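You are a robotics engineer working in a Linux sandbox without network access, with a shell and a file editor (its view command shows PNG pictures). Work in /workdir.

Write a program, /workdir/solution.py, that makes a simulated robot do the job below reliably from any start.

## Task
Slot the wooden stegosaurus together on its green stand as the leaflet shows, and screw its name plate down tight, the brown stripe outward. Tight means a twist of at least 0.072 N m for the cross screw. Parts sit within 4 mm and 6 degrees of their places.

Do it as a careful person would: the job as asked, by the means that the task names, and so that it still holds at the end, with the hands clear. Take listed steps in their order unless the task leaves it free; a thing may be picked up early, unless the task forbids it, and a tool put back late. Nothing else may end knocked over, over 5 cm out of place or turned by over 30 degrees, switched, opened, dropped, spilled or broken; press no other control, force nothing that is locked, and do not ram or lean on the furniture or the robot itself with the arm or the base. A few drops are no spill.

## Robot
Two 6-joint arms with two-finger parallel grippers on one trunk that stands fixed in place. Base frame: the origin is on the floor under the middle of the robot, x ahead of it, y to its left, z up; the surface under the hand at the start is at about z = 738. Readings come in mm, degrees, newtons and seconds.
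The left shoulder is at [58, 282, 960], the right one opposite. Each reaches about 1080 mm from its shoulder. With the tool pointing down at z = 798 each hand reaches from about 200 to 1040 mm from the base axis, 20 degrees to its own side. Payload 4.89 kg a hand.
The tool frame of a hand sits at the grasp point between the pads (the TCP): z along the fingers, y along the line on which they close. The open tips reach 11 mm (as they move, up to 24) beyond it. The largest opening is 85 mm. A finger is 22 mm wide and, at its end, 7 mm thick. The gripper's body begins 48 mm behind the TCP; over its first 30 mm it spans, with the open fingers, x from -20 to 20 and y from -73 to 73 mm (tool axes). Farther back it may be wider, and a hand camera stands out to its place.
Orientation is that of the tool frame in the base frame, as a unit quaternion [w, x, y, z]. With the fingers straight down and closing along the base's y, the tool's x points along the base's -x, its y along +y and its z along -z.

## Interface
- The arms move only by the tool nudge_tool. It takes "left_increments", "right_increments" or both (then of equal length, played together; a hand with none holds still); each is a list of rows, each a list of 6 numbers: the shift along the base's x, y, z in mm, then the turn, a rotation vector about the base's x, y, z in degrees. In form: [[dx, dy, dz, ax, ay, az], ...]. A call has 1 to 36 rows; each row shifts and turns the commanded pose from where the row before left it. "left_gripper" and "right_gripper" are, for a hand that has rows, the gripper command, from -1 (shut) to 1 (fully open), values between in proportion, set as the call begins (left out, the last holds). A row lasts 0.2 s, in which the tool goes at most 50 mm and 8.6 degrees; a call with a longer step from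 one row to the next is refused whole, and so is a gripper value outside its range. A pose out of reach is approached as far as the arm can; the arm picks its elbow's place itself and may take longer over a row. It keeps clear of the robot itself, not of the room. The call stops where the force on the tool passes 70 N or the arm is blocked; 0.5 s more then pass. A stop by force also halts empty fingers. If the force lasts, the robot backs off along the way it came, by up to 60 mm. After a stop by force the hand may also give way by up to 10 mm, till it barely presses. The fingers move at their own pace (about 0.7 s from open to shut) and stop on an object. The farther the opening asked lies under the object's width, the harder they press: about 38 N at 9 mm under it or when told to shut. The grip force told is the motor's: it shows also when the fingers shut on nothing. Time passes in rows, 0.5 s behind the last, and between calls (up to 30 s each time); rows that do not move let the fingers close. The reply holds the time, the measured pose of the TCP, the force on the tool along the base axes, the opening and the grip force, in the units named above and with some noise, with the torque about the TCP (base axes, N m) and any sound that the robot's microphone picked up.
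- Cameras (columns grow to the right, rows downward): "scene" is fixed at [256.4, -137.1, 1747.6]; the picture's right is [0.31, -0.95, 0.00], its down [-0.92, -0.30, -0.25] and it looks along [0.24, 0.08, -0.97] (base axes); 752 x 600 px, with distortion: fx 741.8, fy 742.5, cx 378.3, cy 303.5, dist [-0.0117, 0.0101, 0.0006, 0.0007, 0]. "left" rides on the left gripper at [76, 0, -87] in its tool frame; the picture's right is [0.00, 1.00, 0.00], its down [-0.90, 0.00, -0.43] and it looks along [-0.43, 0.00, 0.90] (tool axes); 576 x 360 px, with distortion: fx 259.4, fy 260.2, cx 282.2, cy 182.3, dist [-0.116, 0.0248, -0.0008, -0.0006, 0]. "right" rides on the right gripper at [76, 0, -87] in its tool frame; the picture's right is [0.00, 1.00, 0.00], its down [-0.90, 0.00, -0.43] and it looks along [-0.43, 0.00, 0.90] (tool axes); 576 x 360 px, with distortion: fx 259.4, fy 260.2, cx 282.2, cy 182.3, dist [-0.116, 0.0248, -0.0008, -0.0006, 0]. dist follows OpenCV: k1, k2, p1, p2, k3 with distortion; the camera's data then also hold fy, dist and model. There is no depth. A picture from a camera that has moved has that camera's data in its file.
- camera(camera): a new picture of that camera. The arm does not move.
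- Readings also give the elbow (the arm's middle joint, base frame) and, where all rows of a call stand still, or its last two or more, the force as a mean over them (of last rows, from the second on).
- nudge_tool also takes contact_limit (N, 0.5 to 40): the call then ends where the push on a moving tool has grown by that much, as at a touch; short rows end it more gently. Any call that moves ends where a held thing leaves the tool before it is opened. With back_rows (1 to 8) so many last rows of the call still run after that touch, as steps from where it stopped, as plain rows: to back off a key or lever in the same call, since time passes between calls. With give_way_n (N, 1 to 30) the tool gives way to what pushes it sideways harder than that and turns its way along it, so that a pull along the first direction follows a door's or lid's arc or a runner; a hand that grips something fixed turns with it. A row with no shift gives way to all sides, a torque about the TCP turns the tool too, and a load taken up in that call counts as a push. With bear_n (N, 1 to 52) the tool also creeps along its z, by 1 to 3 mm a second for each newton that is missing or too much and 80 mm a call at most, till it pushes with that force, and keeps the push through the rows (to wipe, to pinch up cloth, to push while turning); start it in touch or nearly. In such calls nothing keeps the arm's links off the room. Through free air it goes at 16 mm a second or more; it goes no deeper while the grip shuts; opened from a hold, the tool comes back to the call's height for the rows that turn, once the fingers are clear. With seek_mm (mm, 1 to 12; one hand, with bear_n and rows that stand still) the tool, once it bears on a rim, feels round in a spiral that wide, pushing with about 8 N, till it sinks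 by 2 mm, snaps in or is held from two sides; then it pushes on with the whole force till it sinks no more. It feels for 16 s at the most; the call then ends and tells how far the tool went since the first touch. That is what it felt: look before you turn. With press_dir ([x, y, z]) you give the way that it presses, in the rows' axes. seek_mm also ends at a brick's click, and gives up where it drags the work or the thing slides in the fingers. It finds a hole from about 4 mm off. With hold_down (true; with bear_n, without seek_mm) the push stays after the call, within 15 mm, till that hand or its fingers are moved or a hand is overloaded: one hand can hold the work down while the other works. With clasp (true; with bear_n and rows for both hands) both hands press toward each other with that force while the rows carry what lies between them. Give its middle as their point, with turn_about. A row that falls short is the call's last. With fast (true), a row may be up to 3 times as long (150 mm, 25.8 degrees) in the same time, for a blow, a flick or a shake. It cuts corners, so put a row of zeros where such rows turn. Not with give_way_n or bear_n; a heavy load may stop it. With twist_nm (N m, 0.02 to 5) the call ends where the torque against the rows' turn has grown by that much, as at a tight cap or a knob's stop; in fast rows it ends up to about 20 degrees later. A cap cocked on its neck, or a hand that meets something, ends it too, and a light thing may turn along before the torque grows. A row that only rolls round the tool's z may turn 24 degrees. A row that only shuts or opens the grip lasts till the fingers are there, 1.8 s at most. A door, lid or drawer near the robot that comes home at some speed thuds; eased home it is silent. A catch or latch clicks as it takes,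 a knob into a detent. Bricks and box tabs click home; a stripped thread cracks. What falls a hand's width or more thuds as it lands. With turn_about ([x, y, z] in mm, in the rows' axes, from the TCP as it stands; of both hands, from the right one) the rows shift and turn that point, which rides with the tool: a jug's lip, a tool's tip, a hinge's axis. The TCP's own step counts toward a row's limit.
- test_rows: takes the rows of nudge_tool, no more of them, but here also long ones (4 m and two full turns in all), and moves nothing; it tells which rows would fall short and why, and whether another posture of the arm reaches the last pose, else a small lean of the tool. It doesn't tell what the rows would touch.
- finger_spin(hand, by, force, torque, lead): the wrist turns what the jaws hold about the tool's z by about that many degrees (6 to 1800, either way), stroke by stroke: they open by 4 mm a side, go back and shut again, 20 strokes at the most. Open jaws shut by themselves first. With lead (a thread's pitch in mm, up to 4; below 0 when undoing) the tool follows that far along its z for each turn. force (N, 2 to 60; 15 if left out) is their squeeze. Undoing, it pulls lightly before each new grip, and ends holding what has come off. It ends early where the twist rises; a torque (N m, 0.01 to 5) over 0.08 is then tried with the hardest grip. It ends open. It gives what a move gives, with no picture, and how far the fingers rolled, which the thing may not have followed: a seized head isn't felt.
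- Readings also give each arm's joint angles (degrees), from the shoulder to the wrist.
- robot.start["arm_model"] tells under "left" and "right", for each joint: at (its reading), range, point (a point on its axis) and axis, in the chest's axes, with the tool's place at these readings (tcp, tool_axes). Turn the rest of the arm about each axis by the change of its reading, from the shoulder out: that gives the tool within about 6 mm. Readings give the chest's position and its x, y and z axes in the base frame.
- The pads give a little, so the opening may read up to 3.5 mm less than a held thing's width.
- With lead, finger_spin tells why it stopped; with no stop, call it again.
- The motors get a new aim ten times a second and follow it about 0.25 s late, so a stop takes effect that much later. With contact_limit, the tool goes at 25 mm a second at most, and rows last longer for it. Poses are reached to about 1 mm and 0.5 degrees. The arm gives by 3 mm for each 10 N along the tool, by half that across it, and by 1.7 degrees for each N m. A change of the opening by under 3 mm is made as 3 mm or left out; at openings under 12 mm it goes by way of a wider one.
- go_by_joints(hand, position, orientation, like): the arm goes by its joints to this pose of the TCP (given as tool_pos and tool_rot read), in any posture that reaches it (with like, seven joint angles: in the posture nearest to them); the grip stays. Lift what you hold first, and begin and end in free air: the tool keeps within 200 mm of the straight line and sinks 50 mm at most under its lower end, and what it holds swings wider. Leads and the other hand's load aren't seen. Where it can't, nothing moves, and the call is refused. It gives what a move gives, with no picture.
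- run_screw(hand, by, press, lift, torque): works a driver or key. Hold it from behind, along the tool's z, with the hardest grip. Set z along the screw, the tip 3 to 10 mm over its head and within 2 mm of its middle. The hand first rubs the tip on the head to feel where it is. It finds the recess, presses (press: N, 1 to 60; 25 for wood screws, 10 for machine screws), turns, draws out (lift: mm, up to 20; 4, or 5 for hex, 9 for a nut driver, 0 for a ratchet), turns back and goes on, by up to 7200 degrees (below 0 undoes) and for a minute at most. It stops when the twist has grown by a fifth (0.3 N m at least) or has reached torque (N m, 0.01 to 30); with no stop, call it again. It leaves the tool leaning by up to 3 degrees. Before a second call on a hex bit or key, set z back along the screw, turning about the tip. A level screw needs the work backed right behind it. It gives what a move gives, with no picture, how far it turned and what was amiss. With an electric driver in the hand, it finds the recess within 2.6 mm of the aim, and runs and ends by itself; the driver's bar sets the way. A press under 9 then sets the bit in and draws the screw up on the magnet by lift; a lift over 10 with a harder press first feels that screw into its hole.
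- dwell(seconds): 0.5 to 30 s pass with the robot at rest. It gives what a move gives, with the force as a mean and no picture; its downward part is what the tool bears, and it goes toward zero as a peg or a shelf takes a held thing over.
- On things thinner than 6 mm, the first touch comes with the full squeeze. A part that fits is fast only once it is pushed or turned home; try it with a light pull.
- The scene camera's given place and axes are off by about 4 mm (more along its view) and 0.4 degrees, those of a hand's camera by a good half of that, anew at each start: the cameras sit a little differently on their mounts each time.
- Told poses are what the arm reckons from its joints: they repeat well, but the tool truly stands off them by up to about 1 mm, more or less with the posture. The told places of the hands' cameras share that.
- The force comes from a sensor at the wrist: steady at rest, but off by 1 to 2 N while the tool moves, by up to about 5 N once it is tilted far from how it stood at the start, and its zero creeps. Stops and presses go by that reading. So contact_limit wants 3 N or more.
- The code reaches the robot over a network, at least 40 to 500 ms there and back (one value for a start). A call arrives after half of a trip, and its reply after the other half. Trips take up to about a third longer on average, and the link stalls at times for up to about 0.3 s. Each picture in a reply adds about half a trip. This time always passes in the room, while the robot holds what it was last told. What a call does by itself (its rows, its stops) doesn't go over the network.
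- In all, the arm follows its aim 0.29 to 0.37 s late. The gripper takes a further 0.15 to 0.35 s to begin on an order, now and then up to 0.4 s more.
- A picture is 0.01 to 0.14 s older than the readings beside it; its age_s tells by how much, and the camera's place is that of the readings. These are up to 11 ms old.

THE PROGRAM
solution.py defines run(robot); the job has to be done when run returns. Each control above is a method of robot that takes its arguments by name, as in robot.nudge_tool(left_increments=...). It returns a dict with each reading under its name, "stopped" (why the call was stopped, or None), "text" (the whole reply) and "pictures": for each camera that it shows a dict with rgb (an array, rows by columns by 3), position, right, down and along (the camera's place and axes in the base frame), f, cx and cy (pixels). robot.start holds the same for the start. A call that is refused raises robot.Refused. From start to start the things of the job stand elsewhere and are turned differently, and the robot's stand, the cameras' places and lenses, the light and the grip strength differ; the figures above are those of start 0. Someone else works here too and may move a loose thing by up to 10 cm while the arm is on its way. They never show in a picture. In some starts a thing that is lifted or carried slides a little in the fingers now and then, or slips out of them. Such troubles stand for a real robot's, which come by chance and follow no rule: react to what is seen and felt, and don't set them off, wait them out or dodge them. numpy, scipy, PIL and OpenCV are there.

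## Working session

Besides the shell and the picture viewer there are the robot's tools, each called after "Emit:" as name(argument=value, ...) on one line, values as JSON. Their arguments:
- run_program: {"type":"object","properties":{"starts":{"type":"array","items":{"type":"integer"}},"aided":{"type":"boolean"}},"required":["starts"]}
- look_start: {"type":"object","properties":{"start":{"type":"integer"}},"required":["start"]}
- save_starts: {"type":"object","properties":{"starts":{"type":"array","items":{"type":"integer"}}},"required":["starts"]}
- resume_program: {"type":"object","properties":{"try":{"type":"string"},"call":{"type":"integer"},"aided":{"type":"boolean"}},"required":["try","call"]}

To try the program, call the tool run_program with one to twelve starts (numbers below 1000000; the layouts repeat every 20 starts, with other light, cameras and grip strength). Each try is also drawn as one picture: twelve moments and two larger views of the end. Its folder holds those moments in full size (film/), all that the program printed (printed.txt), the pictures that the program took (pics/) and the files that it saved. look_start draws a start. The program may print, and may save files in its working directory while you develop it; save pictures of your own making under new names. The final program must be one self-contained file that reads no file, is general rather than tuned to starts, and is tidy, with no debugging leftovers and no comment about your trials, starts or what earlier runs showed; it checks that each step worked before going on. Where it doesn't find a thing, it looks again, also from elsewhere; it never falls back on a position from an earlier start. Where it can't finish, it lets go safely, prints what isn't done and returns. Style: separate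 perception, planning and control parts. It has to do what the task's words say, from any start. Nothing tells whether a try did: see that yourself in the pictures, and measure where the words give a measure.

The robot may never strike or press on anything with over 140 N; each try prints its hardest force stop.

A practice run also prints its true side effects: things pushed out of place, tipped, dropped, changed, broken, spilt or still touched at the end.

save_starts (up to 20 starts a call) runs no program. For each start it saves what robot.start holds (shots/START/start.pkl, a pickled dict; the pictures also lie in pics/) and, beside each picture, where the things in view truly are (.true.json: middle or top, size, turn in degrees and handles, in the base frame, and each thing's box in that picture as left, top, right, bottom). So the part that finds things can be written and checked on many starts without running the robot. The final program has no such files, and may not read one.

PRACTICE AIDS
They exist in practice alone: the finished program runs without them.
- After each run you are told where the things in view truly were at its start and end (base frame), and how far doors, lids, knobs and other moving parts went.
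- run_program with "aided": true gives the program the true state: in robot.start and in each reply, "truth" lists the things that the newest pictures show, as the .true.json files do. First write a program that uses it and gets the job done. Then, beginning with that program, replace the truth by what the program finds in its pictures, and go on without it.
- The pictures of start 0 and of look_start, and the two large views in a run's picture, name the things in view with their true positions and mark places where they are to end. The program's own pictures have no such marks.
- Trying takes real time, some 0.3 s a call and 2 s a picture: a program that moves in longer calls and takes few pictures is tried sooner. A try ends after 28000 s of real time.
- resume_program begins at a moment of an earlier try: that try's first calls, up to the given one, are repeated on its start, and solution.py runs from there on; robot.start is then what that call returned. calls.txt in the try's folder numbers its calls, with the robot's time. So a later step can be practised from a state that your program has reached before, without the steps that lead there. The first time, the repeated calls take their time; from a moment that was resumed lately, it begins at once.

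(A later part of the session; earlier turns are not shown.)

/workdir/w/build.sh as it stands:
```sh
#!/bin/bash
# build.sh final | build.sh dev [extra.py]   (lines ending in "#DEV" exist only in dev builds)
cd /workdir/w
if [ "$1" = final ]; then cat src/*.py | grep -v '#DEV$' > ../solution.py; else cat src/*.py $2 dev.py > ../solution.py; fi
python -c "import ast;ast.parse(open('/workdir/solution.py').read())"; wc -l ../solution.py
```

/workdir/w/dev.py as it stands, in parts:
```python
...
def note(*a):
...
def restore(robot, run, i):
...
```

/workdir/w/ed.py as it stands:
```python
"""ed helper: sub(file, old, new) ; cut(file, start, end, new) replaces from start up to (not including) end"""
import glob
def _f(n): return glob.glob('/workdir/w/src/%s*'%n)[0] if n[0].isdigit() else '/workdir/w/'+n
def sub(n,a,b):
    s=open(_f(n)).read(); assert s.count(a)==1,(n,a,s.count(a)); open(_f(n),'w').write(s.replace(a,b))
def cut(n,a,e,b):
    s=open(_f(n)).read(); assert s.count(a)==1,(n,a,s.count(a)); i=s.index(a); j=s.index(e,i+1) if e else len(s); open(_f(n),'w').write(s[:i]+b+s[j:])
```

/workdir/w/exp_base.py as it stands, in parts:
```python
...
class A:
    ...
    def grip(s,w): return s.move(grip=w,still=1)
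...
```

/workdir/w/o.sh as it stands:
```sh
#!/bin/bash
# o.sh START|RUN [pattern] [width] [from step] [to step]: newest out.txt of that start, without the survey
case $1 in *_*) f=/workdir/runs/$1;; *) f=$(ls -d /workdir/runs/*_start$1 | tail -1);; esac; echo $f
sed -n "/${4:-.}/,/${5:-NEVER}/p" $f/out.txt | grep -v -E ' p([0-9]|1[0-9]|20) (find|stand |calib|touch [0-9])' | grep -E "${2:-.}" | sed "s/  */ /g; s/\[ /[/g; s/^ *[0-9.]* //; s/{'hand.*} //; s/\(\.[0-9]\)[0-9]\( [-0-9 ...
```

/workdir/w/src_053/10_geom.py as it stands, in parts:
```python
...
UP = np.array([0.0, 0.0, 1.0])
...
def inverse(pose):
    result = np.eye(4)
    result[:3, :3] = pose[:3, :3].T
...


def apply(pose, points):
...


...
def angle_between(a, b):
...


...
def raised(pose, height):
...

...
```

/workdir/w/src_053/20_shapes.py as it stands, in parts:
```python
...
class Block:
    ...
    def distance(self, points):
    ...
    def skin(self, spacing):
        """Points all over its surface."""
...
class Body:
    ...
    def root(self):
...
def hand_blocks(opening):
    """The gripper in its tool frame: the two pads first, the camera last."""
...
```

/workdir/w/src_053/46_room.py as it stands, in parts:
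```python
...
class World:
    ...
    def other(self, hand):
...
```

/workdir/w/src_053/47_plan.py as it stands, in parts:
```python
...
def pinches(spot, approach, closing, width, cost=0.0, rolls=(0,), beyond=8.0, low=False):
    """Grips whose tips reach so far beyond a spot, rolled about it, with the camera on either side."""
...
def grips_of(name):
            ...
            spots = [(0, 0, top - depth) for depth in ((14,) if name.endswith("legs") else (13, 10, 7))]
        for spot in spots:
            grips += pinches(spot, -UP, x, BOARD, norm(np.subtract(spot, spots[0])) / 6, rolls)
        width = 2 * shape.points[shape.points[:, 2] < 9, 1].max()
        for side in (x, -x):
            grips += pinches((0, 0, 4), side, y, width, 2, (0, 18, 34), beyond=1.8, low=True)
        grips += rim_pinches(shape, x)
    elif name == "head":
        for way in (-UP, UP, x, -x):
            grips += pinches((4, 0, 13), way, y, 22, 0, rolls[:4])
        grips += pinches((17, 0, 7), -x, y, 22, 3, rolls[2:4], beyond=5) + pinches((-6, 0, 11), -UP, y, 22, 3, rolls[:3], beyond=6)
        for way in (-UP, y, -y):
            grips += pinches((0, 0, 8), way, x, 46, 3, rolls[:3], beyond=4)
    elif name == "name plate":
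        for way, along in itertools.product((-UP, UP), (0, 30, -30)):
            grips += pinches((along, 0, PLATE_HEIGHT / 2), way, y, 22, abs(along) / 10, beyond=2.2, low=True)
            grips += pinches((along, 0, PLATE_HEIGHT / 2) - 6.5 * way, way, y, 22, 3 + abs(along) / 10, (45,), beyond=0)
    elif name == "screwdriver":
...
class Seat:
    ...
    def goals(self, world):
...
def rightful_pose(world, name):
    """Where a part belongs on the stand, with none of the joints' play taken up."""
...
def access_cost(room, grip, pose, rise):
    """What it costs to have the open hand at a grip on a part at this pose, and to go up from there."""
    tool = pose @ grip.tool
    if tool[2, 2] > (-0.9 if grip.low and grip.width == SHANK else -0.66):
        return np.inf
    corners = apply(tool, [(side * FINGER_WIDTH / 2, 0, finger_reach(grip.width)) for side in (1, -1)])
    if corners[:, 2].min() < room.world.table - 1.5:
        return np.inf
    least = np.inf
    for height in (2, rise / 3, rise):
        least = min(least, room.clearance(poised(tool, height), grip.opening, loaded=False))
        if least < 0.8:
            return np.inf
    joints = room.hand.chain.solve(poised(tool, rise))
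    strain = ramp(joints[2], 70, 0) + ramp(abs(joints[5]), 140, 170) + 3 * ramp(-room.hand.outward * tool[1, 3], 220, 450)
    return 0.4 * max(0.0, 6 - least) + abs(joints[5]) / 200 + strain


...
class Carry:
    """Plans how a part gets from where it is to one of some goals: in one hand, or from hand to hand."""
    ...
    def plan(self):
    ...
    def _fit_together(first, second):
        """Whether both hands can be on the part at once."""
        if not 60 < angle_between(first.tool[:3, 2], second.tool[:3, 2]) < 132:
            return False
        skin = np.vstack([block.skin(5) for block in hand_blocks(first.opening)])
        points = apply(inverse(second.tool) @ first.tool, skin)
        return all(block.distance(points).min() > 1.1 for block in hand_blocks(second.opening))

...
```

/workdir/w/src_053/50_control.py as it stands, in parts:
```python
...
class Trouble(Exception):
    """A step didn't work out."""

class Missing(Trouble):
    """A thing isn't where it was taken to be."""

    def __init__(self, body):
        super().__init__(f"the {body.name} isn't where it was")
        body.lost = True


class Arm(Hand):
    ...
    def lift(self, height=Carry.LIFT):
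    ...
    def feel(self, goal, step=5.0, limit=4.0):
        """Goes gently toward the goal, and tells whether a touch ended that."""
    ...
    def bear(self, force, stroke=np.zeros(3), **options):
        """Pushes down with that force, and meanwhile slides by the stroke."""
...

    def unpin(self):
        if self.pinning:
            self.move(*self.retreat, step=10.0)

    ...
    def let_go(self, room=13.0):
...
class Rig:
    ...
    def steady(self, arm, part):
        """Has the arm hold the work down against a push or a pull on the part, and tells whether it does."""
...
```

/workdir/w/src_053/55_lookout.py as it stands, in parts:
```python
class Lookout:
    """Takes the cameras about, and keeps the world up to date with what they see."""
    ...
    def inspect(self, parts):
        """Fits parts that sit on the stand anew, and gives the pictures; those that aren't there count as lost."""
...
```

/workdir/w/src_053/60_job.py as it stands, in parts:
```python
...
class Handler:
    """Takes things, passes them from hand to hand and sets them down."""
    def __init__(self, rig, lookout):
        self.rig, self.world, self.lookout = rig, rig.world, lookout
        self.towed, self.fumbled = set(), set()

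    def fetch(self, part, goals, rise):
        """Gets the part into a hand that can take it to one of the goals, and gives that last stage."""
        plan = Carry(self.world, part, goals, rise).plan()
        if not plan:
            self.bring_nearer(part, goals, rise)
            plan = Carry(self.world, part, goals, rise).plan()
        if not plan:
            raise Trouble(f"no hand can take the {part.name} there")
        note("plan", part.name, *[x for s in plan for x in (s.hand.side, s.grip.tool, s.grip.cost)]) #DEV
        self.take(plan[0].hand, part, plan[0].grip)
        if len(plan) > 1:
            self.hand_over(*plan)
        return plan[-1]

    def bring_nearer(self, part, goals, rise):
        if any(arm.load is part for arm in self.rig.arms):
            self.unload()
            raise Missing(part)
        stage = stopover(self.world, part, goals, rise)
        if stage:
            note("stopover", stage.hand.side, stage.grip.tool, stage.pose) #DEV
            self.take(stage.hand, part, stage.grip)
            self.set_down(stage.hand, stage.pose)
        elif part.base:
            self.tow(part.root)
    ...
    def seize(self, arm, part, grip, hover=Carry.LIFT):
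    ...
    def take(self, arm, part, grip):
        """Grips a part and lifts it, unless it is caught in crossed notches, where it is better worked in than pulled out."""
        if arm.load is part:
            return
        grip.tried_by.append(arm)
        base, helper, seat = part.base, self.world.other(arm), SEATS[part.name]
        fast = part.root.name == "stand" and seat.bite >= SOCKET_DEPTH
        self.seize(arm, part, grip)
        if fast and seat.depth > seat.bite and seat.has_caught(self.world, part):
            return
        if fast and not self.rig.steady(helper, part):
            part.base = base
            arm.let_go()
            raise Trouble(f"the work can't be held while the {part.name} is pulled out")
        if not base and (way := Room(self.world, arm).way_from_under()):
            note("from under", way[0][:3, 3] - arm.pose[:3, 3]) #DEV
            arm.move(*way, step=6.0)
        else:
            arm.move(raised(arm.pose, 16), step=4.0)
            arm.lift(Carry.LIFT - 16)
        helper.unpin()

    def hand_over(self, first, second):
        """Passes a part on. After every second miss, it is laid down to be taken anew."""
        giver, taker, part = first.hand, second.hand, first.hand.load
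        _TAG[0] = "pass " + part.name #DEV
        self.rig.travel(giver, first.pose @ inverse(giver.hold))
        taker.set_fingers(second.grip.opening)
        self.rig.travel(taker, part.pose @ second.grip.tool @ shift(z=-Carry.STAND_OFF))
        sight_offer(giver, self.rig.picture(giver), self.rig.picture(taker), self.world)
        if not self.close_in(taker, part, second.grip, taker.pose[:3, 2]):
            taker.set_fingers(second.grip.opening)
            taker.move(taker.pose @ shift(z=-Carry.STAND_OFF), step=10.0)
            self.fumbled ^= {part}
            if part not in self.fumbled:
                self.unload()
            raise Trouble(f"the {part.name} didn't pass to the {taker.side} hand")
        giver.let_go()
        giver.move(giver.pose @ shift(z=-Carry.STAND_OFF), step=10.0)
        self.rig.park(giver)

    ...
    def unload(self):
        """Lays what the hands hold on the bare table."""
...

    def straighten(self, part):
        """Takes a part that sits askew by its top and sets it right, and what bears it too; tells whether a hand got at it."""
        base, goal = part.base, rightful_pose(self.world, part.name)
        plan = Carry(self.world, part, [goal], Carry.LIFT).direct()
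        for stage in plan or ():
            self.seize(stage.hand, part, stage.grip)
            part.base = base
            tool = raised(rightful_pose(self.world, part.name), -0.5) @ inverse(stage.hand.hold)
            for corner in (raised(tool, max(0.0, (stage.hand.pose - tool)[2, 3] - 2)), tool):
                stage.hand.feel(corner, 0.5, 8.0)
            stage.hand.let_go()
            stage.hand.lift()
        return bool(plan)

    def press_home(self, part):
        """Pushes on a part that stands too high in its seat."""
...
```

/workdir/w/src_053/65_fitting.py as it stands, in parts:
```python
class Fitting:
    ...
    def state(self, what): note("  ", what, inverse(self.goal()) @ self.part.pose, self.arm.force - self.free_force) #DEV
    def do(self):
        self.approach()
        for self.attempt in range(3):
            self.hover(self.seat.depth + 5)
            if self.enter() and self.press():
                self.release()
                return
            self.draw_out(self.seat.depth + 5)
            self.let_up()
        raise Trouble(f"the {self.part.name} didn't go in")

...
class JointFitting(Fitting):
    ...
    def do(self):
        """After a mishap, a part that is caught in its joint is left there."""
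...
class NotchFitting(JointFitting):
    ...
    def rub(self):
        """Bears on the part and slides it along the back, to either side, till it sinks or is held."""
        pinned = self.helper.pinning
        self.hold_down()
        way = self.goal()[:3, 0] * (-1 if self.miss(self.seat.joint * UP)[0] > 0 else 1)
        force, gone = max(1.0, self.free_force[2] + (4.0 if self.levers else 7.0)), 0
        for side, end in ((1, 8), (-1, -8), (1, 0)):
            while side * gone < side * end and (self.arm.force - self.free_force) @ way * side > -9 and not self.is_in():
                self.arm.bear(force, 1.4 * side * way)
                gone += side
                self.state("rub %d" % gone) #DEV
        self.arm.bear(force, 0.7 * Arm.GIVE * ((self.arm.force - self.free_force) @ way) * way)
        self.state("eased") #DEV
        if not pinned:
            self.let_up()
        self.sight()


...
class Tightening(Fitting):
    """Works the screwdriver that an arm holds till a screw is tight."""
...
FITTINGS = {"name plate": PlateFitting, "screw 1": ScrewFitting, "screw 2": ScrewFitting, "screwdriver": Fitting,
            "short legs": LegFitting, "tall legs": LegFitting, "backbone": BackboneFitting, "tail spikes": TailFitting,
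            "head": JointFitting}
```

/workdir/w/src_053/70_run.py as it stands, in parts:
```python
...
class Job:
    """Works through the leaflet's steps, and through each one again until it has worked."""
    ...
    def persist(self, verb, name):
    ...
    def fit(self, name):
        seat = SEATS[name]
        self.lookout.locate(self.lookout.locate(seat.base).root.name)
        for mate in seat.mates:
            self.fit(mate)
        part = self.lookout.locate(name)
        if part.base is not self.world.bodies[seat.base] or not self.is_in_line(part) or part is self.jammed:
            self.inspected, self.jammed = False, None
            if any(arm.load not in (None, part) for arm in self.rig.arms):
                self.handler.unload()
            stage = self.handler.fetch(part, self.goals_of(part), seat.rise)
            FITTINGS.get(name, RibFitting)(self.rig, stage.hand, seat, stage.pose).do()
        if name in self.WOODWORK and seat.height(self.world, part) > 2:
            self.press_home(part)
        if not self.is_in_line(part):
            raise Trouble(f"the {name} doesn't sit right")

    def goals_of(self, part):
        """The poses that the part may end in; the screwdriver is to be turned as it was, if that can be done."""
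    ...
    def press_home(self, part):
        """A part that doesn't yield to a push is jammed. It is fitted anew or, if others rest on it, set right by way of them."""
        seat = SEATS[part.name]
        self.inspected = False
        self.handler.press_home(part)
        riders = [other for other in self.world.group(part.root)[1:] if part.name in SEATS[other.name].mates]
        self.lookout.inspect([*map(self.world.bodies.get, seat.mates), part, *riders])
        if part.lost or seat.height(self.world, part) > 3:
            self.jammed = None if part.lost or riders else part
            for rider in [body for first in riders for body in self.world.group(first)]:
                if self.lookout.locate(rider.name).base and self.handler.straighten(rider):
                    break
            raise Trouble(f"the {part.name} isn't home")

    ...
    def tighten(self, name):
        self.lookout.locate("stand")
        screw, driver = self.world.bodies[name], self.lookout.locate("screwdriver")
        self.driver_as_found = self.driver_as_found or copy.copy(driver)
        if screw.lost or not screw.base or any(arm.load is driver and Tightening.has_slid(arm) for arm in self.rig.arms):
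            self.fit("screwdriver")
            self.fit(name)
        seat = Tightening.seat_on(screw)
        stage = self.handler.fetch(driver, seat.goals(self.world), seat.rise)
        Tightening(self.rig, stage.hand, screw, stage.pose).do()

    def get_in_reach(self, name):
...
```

```bash
cd /workdir/w; python - <<'E'
from ed import *
sub('47','''        skin = np.vstack([block.skin(5) for block in hand_blocks(first.opening)])
        points = apply(inverse(second.tool) @ first.tool, skin)
        return all(block.distance(points).min() > 1.1 for block in hand_blocks(second.opening))''',
'''        ones, others = (hand_blocks(grip.opening) + hand_blocks(float(round(grip.width)))[:2] for grip in (first, second))
        points = apply(inverse(second.tool) @ first.tool, np.vstack([block.skin(5) for block in ones]))
        return all(block.distance(points).min() > 1.1 for block in others)''')
sub('47','''        for way in (-UP, UP, x, -x):
            grips += pinches((4, 0, 13), way, y, 22, 0, rolls[:4])''','''        for way, height in ((-UP, 13), (UP, 4), (x, 13), (-x, 13)):
            grips += pinches((4, 0, height), way, y, 22, 0, rolls[:4])''')
sub('47','''    if corners[:, 2].min() < room.world.table - 1.5:''','''    if corners[:, 2].min() < room.world.table + (-1.5 if grip.low else 1.0):''')
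sub('50','''class Missing(Trouble):''','''class Fumble(Trouble):
    """A step didn't work out with a part as it is held."""


class Missing(Trouble):''')
sub('60','''        """Passes a part on. After every second miss, it is laid down to be taken anew."""
''','')
sub('60','''            self.fumbled ^= {part}
            if part not in self.fumbled:
                self.unload()
            raise Trouble(f"the {part.name} didn't pass''','''            raise Fumble(f"the {part.name} didn't pass''')
sub('60','''        self.towed, self.fumbled = set(), set()
''','''        self.towed, self.fumbled = set(), set()

    @contextlib.contextmanager
    def working_with(self, part):
        """After every second fumble, the part is laid down to be taken anew."""
        try:
            yield
        except Fumble:
            self.fumbled ^= {part}
            if part not in self.fumbled:
                self.unload()
            raise
''')
sub('65','''        raise Trouble(f"the {self.part.name} didn't go in")''','''        raise Fumble(f"the {self.part.name} didn't go in")''')
sub('70','''            stage = self.handler.fetch(part, self.goals_of(part), seat.rise)
            FITTINGS.get(name, RibFitting)(self.rig, stage.hand, seat, stage.pose).do()
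''','''            with self.handler.working_with(part):
                stage = self.handler.fetch(part, self.goals_of(part), seat.rise)
                FITTINGS.get(name, RibFitting)(self.rig, stage.hand, seat, stage.pose).do()
''')
sub('70','''        stage = self.handler.fetch(driver, seat.goals(self.world), seat.rise)
        Tightening(self.rig, stage.hand, screw, stage.pose).do()
''','''        with self.handler.working_with(driver):
            stage = self.handler.fetch(driver, seat.goals(self.world), seat.rise)
            Tightening(self.rig, stage.hand, screw, stage.pose).do()
''')
sub('60','''    def straighten(self, part):
        """Takes a part that sits askew by its top and sets it right, and what bears it too; tells whether a hand got at it."""''','''    def straighten(self, part, jammed=None):
        """Takes a part that sits askew by its top and sets it right, and a jammed one under it too; tells whether a hand got at it."""''')
sub('60','''            part.base = base
            tool = raised(rightful''','''            part.base, helper = base, self.world.other(stage.hand)
            if jammed:
                self.rig.steady(helper, jammed)
            tool = raised(rightful''')
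sub('60','''                stage.hand.feel(corner, 0.5, 8.0)
            stage.hand.let_go()
            stage.hand.lift()
''','''                stage.hand.feel(corner, 0.5, 8.0)
            stage.hand.let_go()
            stage.hand.lift()
            helper.unpin()
''')
sub('70','''self.handler.straighten(rider):''','''self.handler.straighten(rider, part):''')
E
grep -n "def restore" -A22 dev.py; grep -l restore x*.py; cat t19.py | head -40; grep -n "def has_entered" -B12 -A22 src/47_plan.py
```

```text
40:def restore(robot, run, i):
41-    l = pickle.load(open('/workdir/runs/%s/log.pkl' % run, 'rb'))[i]
42-    st = pickle.load(open('/workdir/runs/%s/start.pkl' % run, 'rb')); robot.start = st; pickle.dump(st, open('start.pkl', 'wb'))
43-    rig = Rig(robot); w = rig.world; w.table = l['table']
44-    for n, T in l['bodies'].items(): w.bodies[n] = Body(n, shape_of(n), T)
45-    for n, b in l['bases'].items(): w.bodies[n].base = w.bodies.get(b)
46-    w.fence_off(); now = robot.dwell(seconds=0.5)
47-    for a in rig.arms:
48-        a.correction = l['corr'][a.side]
49-        if a.side in l['loads']: a.load, a.hold = w.bodies[l['loads'][a.side][0]], l['loads'][a.side][1]; a.gripped = a.hold
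50-        a.read(now); a.aim = a.pose
51-    return rig
52-_run = run
53-_World = World
54-class World(_World):
55-    def __init__(s, *a): super().__init__(*a); _Spy.world = s
56-def run(robot):
57-    _OUT[0] = open('out.txt', 'w'); t = time.process_time()
58-    pickle.dump(dict(robot.start), open('start.pkl', 'wb'))
59-    try: _run(_Spy(robot))
60-    except Exception:
61-        note(traceback.format_exc()); print(traceback.format_exc()[-100:])
62-    finally:
x1.py
x2.py
x_arm.py
x_build.py
x_ins.py
from lib import *
import sys,time
def world_of(s):
    st=pickle.load(open('../shots/%d/start.pkl'%s,'rb'));T=[]
    for f in glob.glob('../shots/%d/pics/*.true.json'%s):
        j=json.load(open(f));T+=[t for t in (j if isinstance(j,list) else j['things']) if 'centre' in t]
    B=true_bodies([dict(truth=T)]);w=World([Hand(h,st) for h in('left','right')])
    if 'stand' not in B: return None,T
    w.table=B['stand'].pose[2,3]-16
    for n,b in B.items():
        if n.startswith('screw '): b.pose=lying_screw([*b.pose[:2,3],w.table+3.3],bearing(b.pose[:3,0]))
        w.bodies[n]=b
    for b in w.besides(): w.enter(b)
    w.fence_off();return w,T
if __name__=='__main__':
  for s in eval(sys.argv[1]):
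    w,T=world_of(s);t=time.time()
    if not w: print(s,'no stand');continue
    o='%d stand %s'%(s,np.int32(w.bodies['stand'].middle[:2]))
    for n in ['name plate','screw 1','screw 2','t1','t2',*Job.WOODWORK][:int(sys.argv[2]) if len(sys.argv)>2 else 99]:
        seat=SEATS.get(n) or Tightening.seat_on(Body('screw '+n[1],None,None));p=w.bodies.get(n if n in SEATS else 'screwdriver')
        if not p: o+=' ?'+n[:2]+n[-1]
        else:
            pl=Carry(w,p,seat.goals(w),seat.rise).plan()
            if pl: o+=' '+''.join(x.hand.side[0] for x in pl)+('%d'%round(pl[-1].grip.cost) if pl[-1].grip.cost>1.5 else '')
            else: o+=' [%s %s %s]'%(n,np.int32(p.middle[:2]),'stop' if stopover(w,p,seat.goals(w),seat.rise) else 'tow' if n=='backbone' and towing(w,p.root) else 'NO')
        if n in SEATS:
            p=w.bodies.setdefault(n,Body(n,shape_of(n),None));p.pose=seat.goals(w)[0];p.base=w.bodies[seat.base]
            if n in Job.WOODWORK and p and pl:
                a=pl[-1].hand;b=w.other(a);a.bound=pl[-1].pose@pl[-1].grip.tool;a.pose=raised(a.bound,seat.depth+5 if n in OVERHANGING else 12);a.opening=5.;b.opening=0.;b.pose=w.parking(b)
                room=Room(w,b);o+='('+n[:2]+':'
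                for k in ANCHORS.get(n,('stand',)):
                    q=next((q for e,q in itertools.islice(pressing_ways(room,w.bodies[k]),40) if room.route(e)),None)
                    if q is None: o+='-'
                    else: o+='%s%d'%(k[0],(inverse(w.bodies['stand'].pose)@q@shift(z=24))[0,3]);break
                o+=')';a.bound=None
    print(o,'%.0fs'%(time.time()-t),flush=True)
140-
141-    def goals(self, world):
142-        return [world.bodies[self.base].pose @ self.pose @ turn(z=yaw) for yaw in self.turns]
143-
144-    def nearest(self, world, part):
145-        goal = min(self.goals(world), key=lambda pose: gap(pose, part.pose)[1])
146-        return frame(goal[:3, 3], goal[:3, 2], part.pose[:3, 1]) if self.turns == ANY_WAY else goal
147-
148-    def is_ready(self, world):
149-        base = world.bodies.get(self.base)
150-        return bool(base) and (base.name not in SEATS or base.root.name == "stand")
151-
152:    def has_entered(self, world, part):
153-        miss = inverse(self.nearest(world, part)) @ part.pose
154-        x, y, z = apply(miss, self.joint * UP) - self.joint * UP
155-        return np.hypot(x, y) < 5 and -7 < z < self.depth + 1 and miss[2, 2] > 0.98 and miss[0, 0] > 0.98
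156-
157-    def has_caught(self, world, part):
158-        miss = (inverse(self.nearest(world, part)) @ part.pose)[:3, 3]
159-        return miss[2] < self.depth - 5 and norm(miss[:2]) < 15
160-
161-    def height(self, world, part):
162-        """How far the part stands above its place, at the worse of its joints."""
163-        joints = np.array([(x, 0, self.joint) for x in ((-SLOT_X, SLOT_X) if part.name == "backbone" else (0,))])
164-        return float((apply(inverse(self.nearest(world, part)) @ part.pose, joints) - joints)[:, 2].max())
165-
166-
167-def screw_seat(along):
168-    """A screw's seat is where it comes to its thread."""
169-    depth = SHANK_LENGTH - THREAD_DEPTH
170-    return Seat("stand", shift(along, HOLE_Y, PLATE_HEIGHT - depth), depth, 24, (0.4, 0.4, 2, 2, 2, 0), 3, ANY_WAY, ("name plate",))
171-
172-
173-def leg_seat(along):
174-    return Seat("stand", shift(along, SLOT_Y, -SLOT_DEPTH), SLOT_DEPTH, SLOT_DEPTH + 16, (0.3, 0.4, 0.6, 0.3, 1.5, 0.3), 6)
```

```bash
cd /workdir/w; python - <<'E'
from ed import *
sub('47','(-1.5 if grip.low else 1.0)','(-1.5 if grip.low else 0.5)')
E
export OMP_NUM_THREADS=1 OPENBLAS_NUM_THREADS=1; cat > t66.py <<'E'
from lib import *
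def old(first, second):
    if not 60 < angle_between(first.tool[:3, 2], second.tool[:3, 2]) < 132: return False
    skin = np.vstack([block.skin(5) for block in hand_blocks(first.opening)])
    points = apply(inverse(second.tool) @ first.tool, skin)
    return all(block.distance(points).min() > 1.1 for block in hand_blocks(second.opening))
for n in ('screw 1','name plate','screwdriver','head','red rib','tail spikes','short legs'):
    G=[g for g in grips_of(n) if not g.rough]; S=[g for g in G if g.tool[2,2]<-0.66]
    P=[(a,b) for a in G for b in S]; P=P[::max(1,len(P)//1500)|1]
    r=[(old(a,b),Carry._fit_together(a,b),a.width,b.width) for a,b in P]
    print(n,len(P),sum(x[0] for x in r),sum(x[1] for x in r),{x[2:] for x in r if x[0]!=x[1]},flush=True)
E
timeout 500 python t66.py > o1.txt 2>&1 & timeout 560 python t19.py "range(20)" 5 > o2.txt 2>&1; wait; cat o1.txt o2.txt
cat > x3.py <<'E'


def run(robot):
    j = Job(robot); rig = restore(robot, "054_start70", 174)
    j.rig, j.world, j.lookout = rig, rig.world, Lookout(rig); j.handler = Handler(rig, j.lookout); j.ATTEMPTS = 4
    j.lookout.inspect([j.world.bodies[n] for n in ("short legs", "tall legs", "backbone", "red rib", "orange rib", "yellow rib")])
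    j.persist("fit", "backbone")
E
./build.sh dev x3.py
```

```text
screw 1 16 3 3 set()
name plate 648 72 72 set()
screwdriver 48 32 32 set()
head 1179 194 131 {(22, 46), (46, 22)}
red rib 1764 488 488 set()
tail spikes 1340 258 254 {(np.float64(29.0), 5.0)}
short legs 1116 486 486 set()
0 stand [ 522 -134] l lr rl r r 6s
1 stand [545  63] l rl rl ?t11 ?t22 4s
2 stand [ 469 -174] l [screw 1 [593 -36] stop] lr ?t11 ?t22 41s
3 stand [674 -39] l [screw 1 [ 580 -118] stop] rl r r 47s
4 stand [611 -16] r lr rl r r 5s
5 stand [ 733 -125] l lr lr r r 7s
6 stand [439 -73] l rl rl ?t11 ?t22 6s
7 stand [ 525 -180] r rl lr ?t11 ?t22 5s
8 stand [693 -98] r lr lr r r 7s
9 stand [ 879 -117] r [screw 1 [ 680 -317] stop] [screw 2 [884  17] stop] r r 91s
10 stand [696 -62] r rl rl r r 6s
11 stand [545  57] l lr lr ?t11 ?t22 5s
12 stand [720  34] r rl rl r r 6s
13 stand [ 490 -222] r lr rl ?t11 ?t22 4s
14 stand [663  -3] l rl [screw 2 [ 825 -199] stop] r r 40s
15 stand [737 -29] l rl rl r r 5s
16 stand [730  23] l lr rl r r 5s
17 stand [ 494 -213] l rl [screw 2 [ 656 -441] stop] ?t11 ?t22 38s
18 stand [ 442 -148] l rl rl ?t11 ?t22 4s
19 stand [774 -10] l rl rl r r 5s
3414 ../solution.py
```

Emit:
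resume_program(try="054_start70", call=651, aided=true)

```text
start 70: the program ran to its end; ended at 1580 s after 0 calls; force stops 0; side effects: none; picture: runs/055_start70/film.png
truly, at the start (base frame, mm): dinosaur stand middle [696.0, -62.0, 755.0], turned 90.0 degrees; short leg frame middle [655.0, -352.0, 793.0], turned -30.0 degrees; tall leg frame middle [775.0, 162.0, 802.0], turned 2.0 degrees; red rib middle [683.0, 158.0, 790.0], turned 2.0 degrees; orange rib middle [615.0, -329.0, 800.0], turned -30.0 degrees; yellow rib middle [729.0, 160.0, 796.0], turned 2.0 degrees; blue rib middle [637.0, 156.0, 783.0], turned 2.0 degrees; tail spike piece middle [575.0, -307.0, 775.0], turned -30.0 degrees; dinosaur backbone middle [833.0, -30.0, 799.0], turned -84.0 degrees; dinosaur head middle [664.0, 247.0, 759.0], turned 77.0 degrees; name plate middle [580.0, -7.0, 769.0], turned -99.0 degrees; cross screw middle [595.0, 89.0, 751.0], turned 165.0 degrees; cross screw middle [771.0, -280.0, 751.0], turned 152.0 degrees; stubby screwdriver middle [546.0, -208.0, 799.0], turned 77.0 degrees; fittings stand middle [564.0, -102.0, 765.0], turned -99.0 degrees; slotted stand middle [615.0, -329.0, 754.0], turned -120.0 degrees
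truly, at the end (base frame, mm): dinosaur stand middle [700.0, -75.0, 755.0], turned 91.0 degrees; short leg frame middle [682.0, -140.0, 793.0], turned -89.0 degrees; tall leg frame middle [679.0, -13.0, 802.0], turned 92.0 degrees; red rib middle [681.0, -108.0, 862.0], turned -89.0 degrees; orange rib middle [680.0, -75.0, 866.0], turned -89.0 degrees; yellow rib middle [680.0, -43.0, 865.0], turned 91.0 degrees; blue rib middle [638.0, 157.0, 783.0], turned 2.0 degrees; tail spike piece middle [575.0, -307.0, 775.0], turned -30.0 degrees; dinosaur backbone middle [680.0, -64.0, 840.0], turned 91.0 degrees; dinosaur head middle [664.0, 247.0, 759.0], turned 77.0 degrees; name plate middle [743.0, -72.0, 765.0], turned 91.0 degrees; cross screw middle [595.0, 89.0, 751.0], turned 165.0 degrees; cross screw middle [771.0, -280.0, 751.0], turned 152.0 degrees; stubby screwdriver middle [546.0, -208.0, 799.0], turned 77.0 degrees; fittings stand middle [564.0, -102.0, 765.0], turned -99.0 degrees; backbone rest middle [832.0, -17.0, 778.0], turned -83.0 degrees
__
    self.lens = start["pictures"][side]
                ~~~~~~~~~~~~~~~~~^^^^^^
KeyError: 'left'
```

```bash
cd /workdir/w; sed -i 's/j = Job(robot); rig = restore(robot, "054_start70", 174)/rig = restore(robot, "054_start70", 174); j = Job(robot)/' x3.py; ./build.sh dev x3.py
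```

```text
3414 ../solution.py
```

Emit:
resume_program(try="054_start70", call=651, aided=true)

```text
start 70: the program ran to its end; ended at 1930 s after 123 calls; force stops 0; side effects: none; picture: runs/056_start70/film.png
truly, at the start (base frame, mm): dinosaur stand middle [696.0, -62.0, 755.0], turned 90.0 degrees; short leg frame middle [655.0, -352.0, 793.0], turned -30.0 degrees; tall leg frame middle [775.0, 162.0, 802.0], turned 2.0 degrees; red rib middle [683.0, 158.0, 790.0], turned 2.0 degrees; orange rib middle [615.0, -329.0, 800.0], turned -30.0 degrees; yellow rib middle [729.0, 160.0, 796.0], turned 2.0 degrees; blue rib middle [637.0, 156.0, 783.0], turned 2.0 degrees; tail spike piece middle [575.0, -307.0, 775.0], turned -30.0 degrees; dinosaur backbone middle [833.0, -30.0, 799.0], turned -84.0 degrees; dinosaur head middle [664.0, 247.0, 759.0], turned 77.0 degrees; name plate middle [580.0, -7.0, 769.0], turned -99.0 degrees; cross screw middle [595.0, 89.0, 751.0], turned 165.0 degrees; cross screw middle [771.0, -280.0, 751.0], turned 152.0 degrees; stubby screwdriver middle [546.0, -208.0, 799.0], turned 77.0 degrees; fittings stand middle [564.0, -102.0, 765.0], turned -99.0 degrees; slotted stand middle [615.0, -329.0, 754.0], turned -120.0 degrees
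truly, at the end (base frame, mm): dinosaur stand middle [701.0, -76.0, 755.0], turned 91.0 degrees; short leg frame middle [684.0, -141.0, 793.0], turned -89.0 degrees; tall leg frame middle [681.0, -14.0, 802.0], turned 91.0 degrees; red rib middle [683.0, -109.0, 861.0], turned -89.0 degrees; orange rib middle [682.0, -76.0, 866.0], turned -89.0 degrees; yellow rib middle [681.0, -44.0, 865.0], turned 91.0 degrees; blue rib middle [638.0, 157.0, 783.0], turned 2.0 degrees; tail spike piece middle [575.0, -307.0, 775.0], turned -30.0 degrees; dinosaur backbone middle [682.0, -65.0, 840.0], turned 91.0 degrees; dinosaur head middle [664.0, 247.0, 759.0], turned 77.0 degrees; name plate middle [747.0, -74.0, 765.0], turned 91.0 degrees; cross screw middle [595.0, 89.0, 751.0], turned 165.0 degrees; cross screw middle [771.0, -280.0, 751.0], turned 152.0 degrees; backbone rest middle [832.0, -17.0, 778.0], turned -83.0 degrees; slotted stand middle [707.0, 159.0, 754.0], turned -88.0 degrees; stegosaurus leaflet middle [987.0, -74.0, 880.0], turned -86.0 degrees
Couldn't fit the backbone: the backbone isn't home.
```

```bash
cd /workdir/w; ./o.sh 056_start70 "." 150 | grep -v -E "inspected (red|yellow|orange)" | head -28; python z.py 3 "056_start70:7,8,9:short legs:70" 2>&1 | tail -3
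```

```text
/workdir/runs/056_start70
c7 p3 inspected short legs 0.55 [0.2 0.2 -0.0 | -0.1 -1.8 -0.0]
c7 p3 inspected tall legs 0.53 [0.1 0.1 0.1 | -0.0 -1.7 -0.0]
c7 p3 inspected backbone 0.57 [-5.3 0.9 6.4 | 0.1 4.5 -0.4]
c7 p3 STEP fit backbone
c12 p3 bear backbone right [-0.8 0.0 125.0 | -176.2 2.5 -126.6] [-0.1 0.8 -11.8] [-0.1 -0.1 17.2]
c19 p6 inspected short legs 0.57 [0.1 0.1 -0.2 | -0.0 -1.6 -0.0]
c19 p6 inspected tall legs 0.53 [0.2 0.1 -0.2 | -0.0 -1.6 0.0]
c19 p6 inspected backbone 0.56 [-5.2 0.9 6.3 | 0.9 4.5 -0.0]
c22 p7 hover orange rib 0.68 [681.1 -79.0 816.5 | -0.8 -4.3 -87.3] [-0.3 -0.0 0.0 | 0.0 0.0 0.8]
c22 p7 TRUTH range rib [681 -75 866] y-89 t5 rel[0. 19. 103.]
c25 p7 grasp orange rib 4.9 5.00 [0.3 -0.4 0.8]
c30 p7 bear stand left [58.1 -36.2 12.6 | -155.9 -0.0 45.1] [-0.9 0.7 -10.9] [-5.9 2.9 18.4]
c35 p7 TROUBLE the backbone isn't home
c36 p7 STEP fit backbone
c42 p7 bear backbone right [-0.8 0.1 123.9 | 175.3 0.3 82.2] [1.3 1.1 -10.7] [0.4 0.6 15.2]
c49 p10 inspected short legs 0.59 [0.0 0.2 -0.2 | -0.0 -0.6 -0.0]
c49 p10 inspected tall legs 0.55 [0.1 0.1 -0.3 | -0.1 -1.5 0.0]
c49 p10 inspected backbone 0.57 [-5.1 0.6 6.1 | 0.3 4.5 0.2]
c52 p11 hover orange rib 0.65 [681.7 -78.5 816.4 | -1.1 -3.5 -87.8] [-0.2 1.2 0.0 | -0.0 -0.0 0.0]
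c52 p11 TRUTH range rib [681 -75 865] y-88 t4 rel[0. 19. 102.]
c55 p11 grasp orange rib 4.9 5.00 [-0.7 0.3 0.2]
c59 p11 bear stand left [58.2 -36.1 12.6 | -155.9 -0.0 44.9] [0.2 -1.0 -10.2 ] [-5.1 2.1 17.8]
c64 p11 TROUBLE the backbone isn't home
c65 p11 STEP fit backbone
c71 p11 bear backbone right [-0.8 0.0 123.6 | 175.5 -0.3 82.7] [1.0 0.4 -10.4] [0.1 1.4 17.4]
c78 p14 inspected short legs 0.57 [0.0 0.1 -0.2 | -0.0 -0.3 -0.0]
c78 p14 inspected tall legs 0.55 [0.0 0.1 -0.1 | -0.0 -1.4 0.0]
    l=L[i];p=mkpic(l);T=shift(*eval(n)) if n[0].isdigit() else next(m['bodies'][n] for m in L[i:] if n in m['bodies']);nn='screw' if n[0].isdigit() else n;b=Body(nn,shape_of(nn),T);c=np.round(p.project(b.middle)).astype(int)
                                                               ~~~~^^^^^^^^^^^^^^^^^^^^^^^^^^^^^^^^^^^^^^^^^^^^^^^^^^^
StopIteration
```

View /workdir/w/a.png

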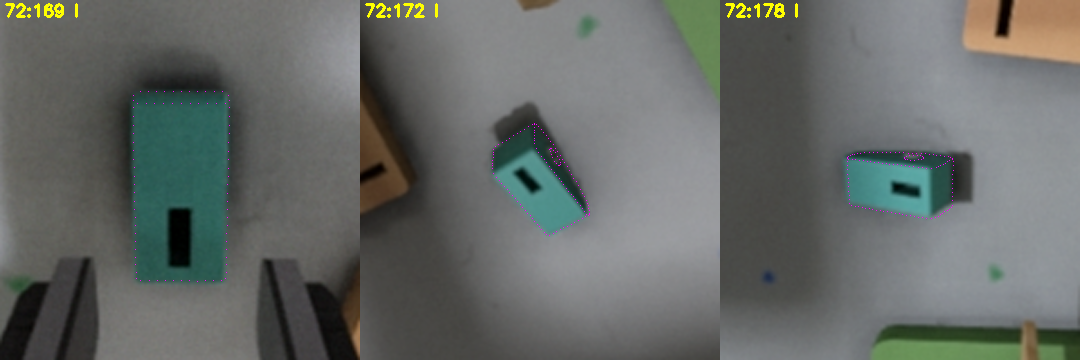

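```bash
cd /workdir/w; cat z.py | cut -c1-260 | head -8; python z.py 3 "70:7,8,9:backbone:130" 2>&1 | tail -3; grep -E "^c(3[0-3]) " ../runs/056_start70/calls.log | cut -c1-260
```

```text
"""z.py "START:idx:name[:half]" ... : zooms round a logged body; plain and with overlay"""
from lib import *
import sys
def newest(s): return s if '_' in s else sorted(glob.glob('/workdir/runs/*_start'+s))[-1].split('/')[-1]
ims=[];Ls={}
for a in sys.argv[2:]:
    s,idx,n,*h=a.split(':');h=int(h[0]) if h else 36;k=360/(2*h);L=Ls.get(s) or Ls.setdefault(s,log(newest(s)))
    for i in eval('['+idx+']'):
    l=L[i];p=mkpic(l);T=shift(*eval(n)) if n[0].isdigit() else next(m['bodies'][n] for m in L[i:] if n in m['bodies']);nn='screw' if n[0].isdigit() else n;b=Body(nn,shape_of(nn),T);c=np.round(p.project(b.middle)).astype(int)
                                                               ~~~~^^^^^^^^^^^^^^^^^^^^^^^^^^^^^^^^^^^^^^^^^^^^^^^^^^^
StopIteration
c30 nudge_tool left {'left_increments': [0.0, 0.0, 0.0, 0.0, 0.0, 0.0, 6], 'bear_n': 18.0, 'press_dir': [0, 0, -1], 'hold_down': True} [739.8, -7.1, 786.2] [-5.9, 2.9, 18.4] [-0.4, 0.21, -0.03] 0.0 None None
c31 nudge_tool right {'right_increments': [-0.7, -4.2, -2.0, 4.4, -0.6, -0.1, 11], 'contact_limit': 8.0} [681.7, -74.6, 918.1] [-0.1, 2.1, 4.6] [-0.21, 0.02, -0.08] 5.2 None None
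c32 nudge_tool right {'right_increments': [0.0, 0.0, -4.8, 0.0, 0.0, 0.0, 11], 'contact_limit': 8.0} [681.8, -74.6, 918.1] [0.1, 1.7, 3.1] [-0.23, 0.03, -0.05] 5.2 stopped in row 9 (right hand): the force on the tool changed by as much as was asked; the comman
c33 nudge_tool right {'right_increments': [0.0, 0.0, 0.0, 0.0, 0.0, 0.0, 1], 'right_gripper': -0.571764705882353} [681.3, -75.4, 917.2] [0.1, 0.4, -0.5] [-0.05, 0.02, 0.02] 17.8 None None
```

View /workdir/w/a.png

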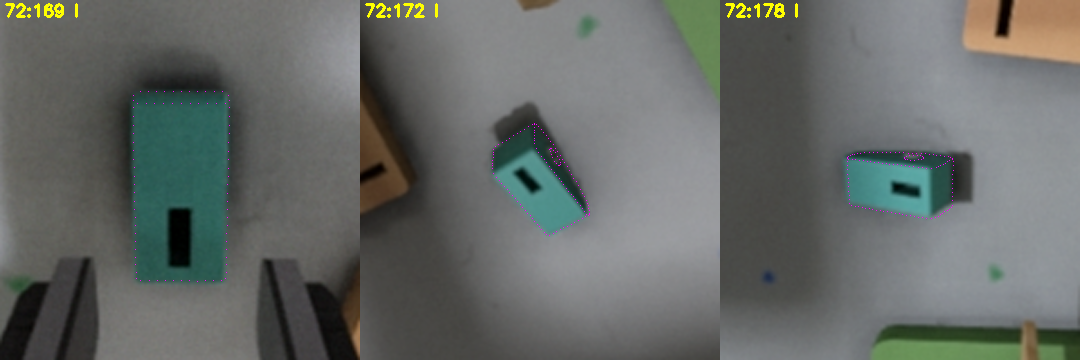

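```bash
cd /workdir/w; rm -f a.png; python z.py 3 "054_start70:175,176,177:short legs:75" 2>&1 | tail -3; ls -la a.png
```

```text
-rw-r--r-- 1 agent agent 460023 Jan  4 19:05 a.png
```

View /workdir/w/a.png

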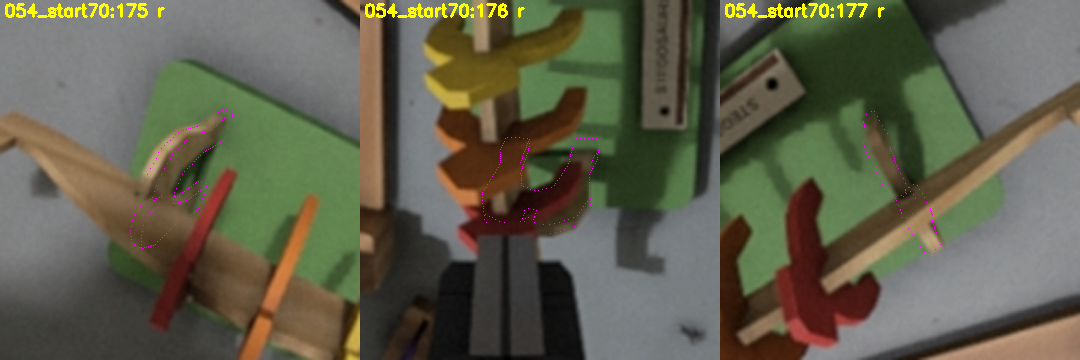

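```bash
cd /workdir/w; python - <<'E'
from ed import *
sub('50','''    def unpin(self):''','''    def rub(self, way, force, free_force, has_sunk):
        """Bears down and slides along this way, to either side, till what it holds has sunk or goes no farther."""
        force, gone = max(1.0, free_force[2] + force), 0
        for side, end in ((1, 8), (-1, -8), (1, 0)):
            while side * gone < side * end and (self.force - free_force) @ way * side > -9 and not has_sunk():
                self.bear(force, 1.4 * side * way)
                gone += side
                note("   rub", gone, self.pose[2, 3], self.force - free_force) #DEV
        self.bear(force, 0.7 * self.GIVE * ((self.force - free_force) @ way) * way)

    def unpin(self):''')
cut('65','''        force, gone = max(1.0, self.free_force[2]''','''        if not pinned:''','''        self.arm.rub(way, 4.0 if self.levers else 7.0, self.free_force, self.is_in)
        self.state("eased") #DEV
''')
sub('65','''        """Bears on the part and slides it along the back, to either side, till it sinks or is held."""''','''        """Slides the part along the back, while the other hand holds the work."""''')
E
grep -n "def rub" -A14 src/65_fitting.py; grep -n "def straighten" -A22 src/60_job.py
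```

```text
261:    def rub(self):
262-        """Slides the part along the back, while the other hand holds the work."""
263-        pinned = self.helper.pinning
264-        self.hold_down()
265-        way = self.goal()[:3, 0] * (-1 if self.miss(self.seat.joint * UP)[0] > 0 else 1)
266-        self.arm.rub(way, 4.0 if self.levers else 7.0, self.free_force, self.is_in)
267-        self.state("eased") #DEV
268-        if not pinned:
269-            self.let_up()
270-        self.sight()
271-
272-
273-class RibFitting(NotchFitting):
274-    """The notches in the back are flared on their uphill side."""
275-
172:    def straighten(self, part, jammed=None):
173-        """Takes a part that sits askew by its top and sets it right, and a jammed one under it too; tells whether a hand got at it."""
174-        base, goal = part.base, rightful_pose(self.world, part.name)
175-        plan = Carry(self.world, part, [goal], Carry.LIFT).direct()
176-        for stage in plan or ():
177-            self.seize(stage.hand, part, stage.grip)
178-            part.base, helper = base, self.world.other(stage.hand)
179-            if jammed:
180-                self.rig.steady(helper, jammed)
181-            tool = raised(rightful_pose(self.world, part.name), -0.5) @ inverse(stage.hand.hold)
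182-            for corner in (raised(tool, max(0.0, (stage.hand.pose - tool)[2, 3] - 2)), tool):
183-                stage.hand.feel(corner, 0.5, 8.0)
184-            stage.hand.let_go()
185-            stage.hand.lift()
186-            helper.unpin()
187-        return bool(plan)
188-
189-    def press_home(self, part):
190-        """Pushes on a part that stands too high in its seat."""
191-        _TAG[0] = "press " + part.name #DEV
192-        levers = part.name in OVERHANGING
193-        middle = part.root.pose[1, 3] * levers
194-        for arm in sorted(self.rig.free_arms(), key=lambda arm: -arm.outward * (part.pose[1, 3] - middle)):
```

```bash
cd /workdir/w; python - <<'E'
from ed import *
cut('60','''        for stage in plan or ():
            self.seize(stage.hand, part, stage.grip)
            part.base, helper''','''    def press_home(self, part):''','''        if not plan:
            return False
        arm, helper = plan[0].hand, self.world.other(plan[0].hand)
        self.seize(arm, part, plan[0].grip)
        part.base, free_force = base, arm.force
        pinned = jammed and self.rig.steady(helper, jammed)
        tool = raised(rightful_pose(self.world, part.name), -0.5) @ inverse(arm.hold)

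        def is_down():
            return (arm.pose - tool)[2, 3] < 2

        for corner in (raised(tool, max(0.0, (arm.pose - tool)[2, 3] - 2)), tool):
            arm.feel(corner, 0.5, 8.0)
        if pinned and not is_down():
            arm.rub(part.root.pose[:3, 0], 7.0, free_force, is_down)
        arm.let_go()
        arm.lift()
        helper.unpin()
        return True

''')
E
sed -n 170,202p src/60_job.py; ./build.sh dev x3.py
```

```text
                    break

    def straighten(self, part, jammed=None):
        """Takes a part that sits askew by its top and sets it right, and a jammed one under it too; tells whether a hand got at it."""
        base, goal = part.base, rightful_pose(self.world, part.name)
        plan = Carry(self.world, part, [goal], Carry.LIFT).direct()
        if not plan:
            return False
        arm, helper = plan[0].hand, self.world.other(plan[0].hand)
        self.seize(arm, part, plan[0].grip)
        part.base, free_force = base, arm.force
        pinned = jammed and self.rig.steady(helper, jammed)
        tool = raised(rightful_pose(self.world, part.name), -0.5) @ inverse(arm.hold)

        def is_down():
            return (arm.pose - tool)[2, 3] < 2

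        for corner in (raised(tool, max(0.0, (arm.pose - tool)[2, 3] - 2)), tool):
            arm.feel(corner, 0.5, 8.0)
        if pinned and not is_down():
            arm.rub(part.root.pose[:3, 0], 7.0, free_force, is_down)
        arm.let_go()
        arm.lift()
        helper.unpin()
        return True

    def press_home(self, part):
        """Pushes on a part that stands too high in its seat."""
        _TAG[0] = "press " + part.name #DEV
        levers = part.name in OVERHANGING
        middle = part.root.pose[1, 3] * levers
        for arm in sorted(self.rig.free_arms(), key=lambda arm: -arm.outward * (part.pose[1, 3] - middle)):
            helper = self.world.other(arm)
3425 ../solution.py
```

Emit:
resume_program(try="054_start70", call=651, aided=true)

```text
start 70: the program ran to its end; ended at 1748 s after 62 calls; force stops 0; side effects: none; picture: runs/057_start70/film.png
truly, at the start (base frame, mm): dinosaur stand middle [696.0, -62.0, 755.0], turned 90.0 degrees; short leg frame middle [655.0, -352.0, 793.0], turned -30.0 degrees; tall leg frame middle [775.0, 162.0, 802.0], turned 2.0 degrees; red rib middle [683.0, 158.0, 790.0], turned 2.0 degrees; orange rib middle [615.0, -329.0, 800.0], turned -30.0 degrees; yellow rib middle [729.0, 160.0, 796.0], turned 2.0 degrees; blue rib middle [637.0, 156.0, 783.0], turned 2.0 degrees; tail spike piece middle [575.0, -307.0, 775.0], turned -30.0 degrees; dinosaur backbone middle [833.0, -30.0, 799.0], turned -84.0 degrees; dinosaur head middle [664.0, 247.0, 759.0], turned 77.0 degrees; name plate middle [580.0, -7.0, 769.0], turned -99.0 degrees; cross screw middle [595.0, 89.0, 751.0], turned 165.0 degrees; cross screw middle [771.0, -280.0, 751.0], turned 152.0 degrees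; stubby screwdriver middle [546.0, -208.0, 799.0], turned 77.0 degrees; fittings stand middle [564.0, -102.0, 765.0], turned -99.0 degrees; slotted stand middle [615.0, -329.0, 754.0], turned -120.0 degrees
truly, at the end (base frame, mm): dinosaur stand middle [704.0, -71.0, 755.0], turned 91.0 degrees; short leg frame middle [687.0, -135.0, 793.0], turned -89.0 degrees; tall leg frame middle [684.0, -7.0, 802.0], turned 91.0 degrees; red rib middle [686.0, -103.0, 853.0], turned -89.0 degrees; orange rib middle [685.0, -71.0, 860.0], turned -89.0 degrees; yellow rib middle [684.0, -38.0, 862.0], turned 91.0 degrees; blue rib middle [638.0, 157.0, 783.0], turned 2.0 degrees; tail spike piece middle [575.0, -307.0, 775.0], turned -30.0 degrees; dinosaur backbone middle [685.0, -57.0, 835.0], turned 91.0 degrees; dinosaur head middle [664.0, 247.0, 759.0], turned 77.0 degrees; name plate middle [748.0, -68.0, 765.0], turned 91.0 degrees; cross screw middle [595.0, 89.0, 751.0], turned 165.0 degrees; cross screw middle [771.0, -280.0, 751.0], turned 152.0 degrees; stubby screwdriver middle [546.0, -208.0, 799.0], turned 77.0 degrees; fittings stand middle [564.0, -102.0, 765.0], turned -99.0 degrees; backbone rest middle [832.0, -17.0, 778.0], turned -83.0 degrees
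```

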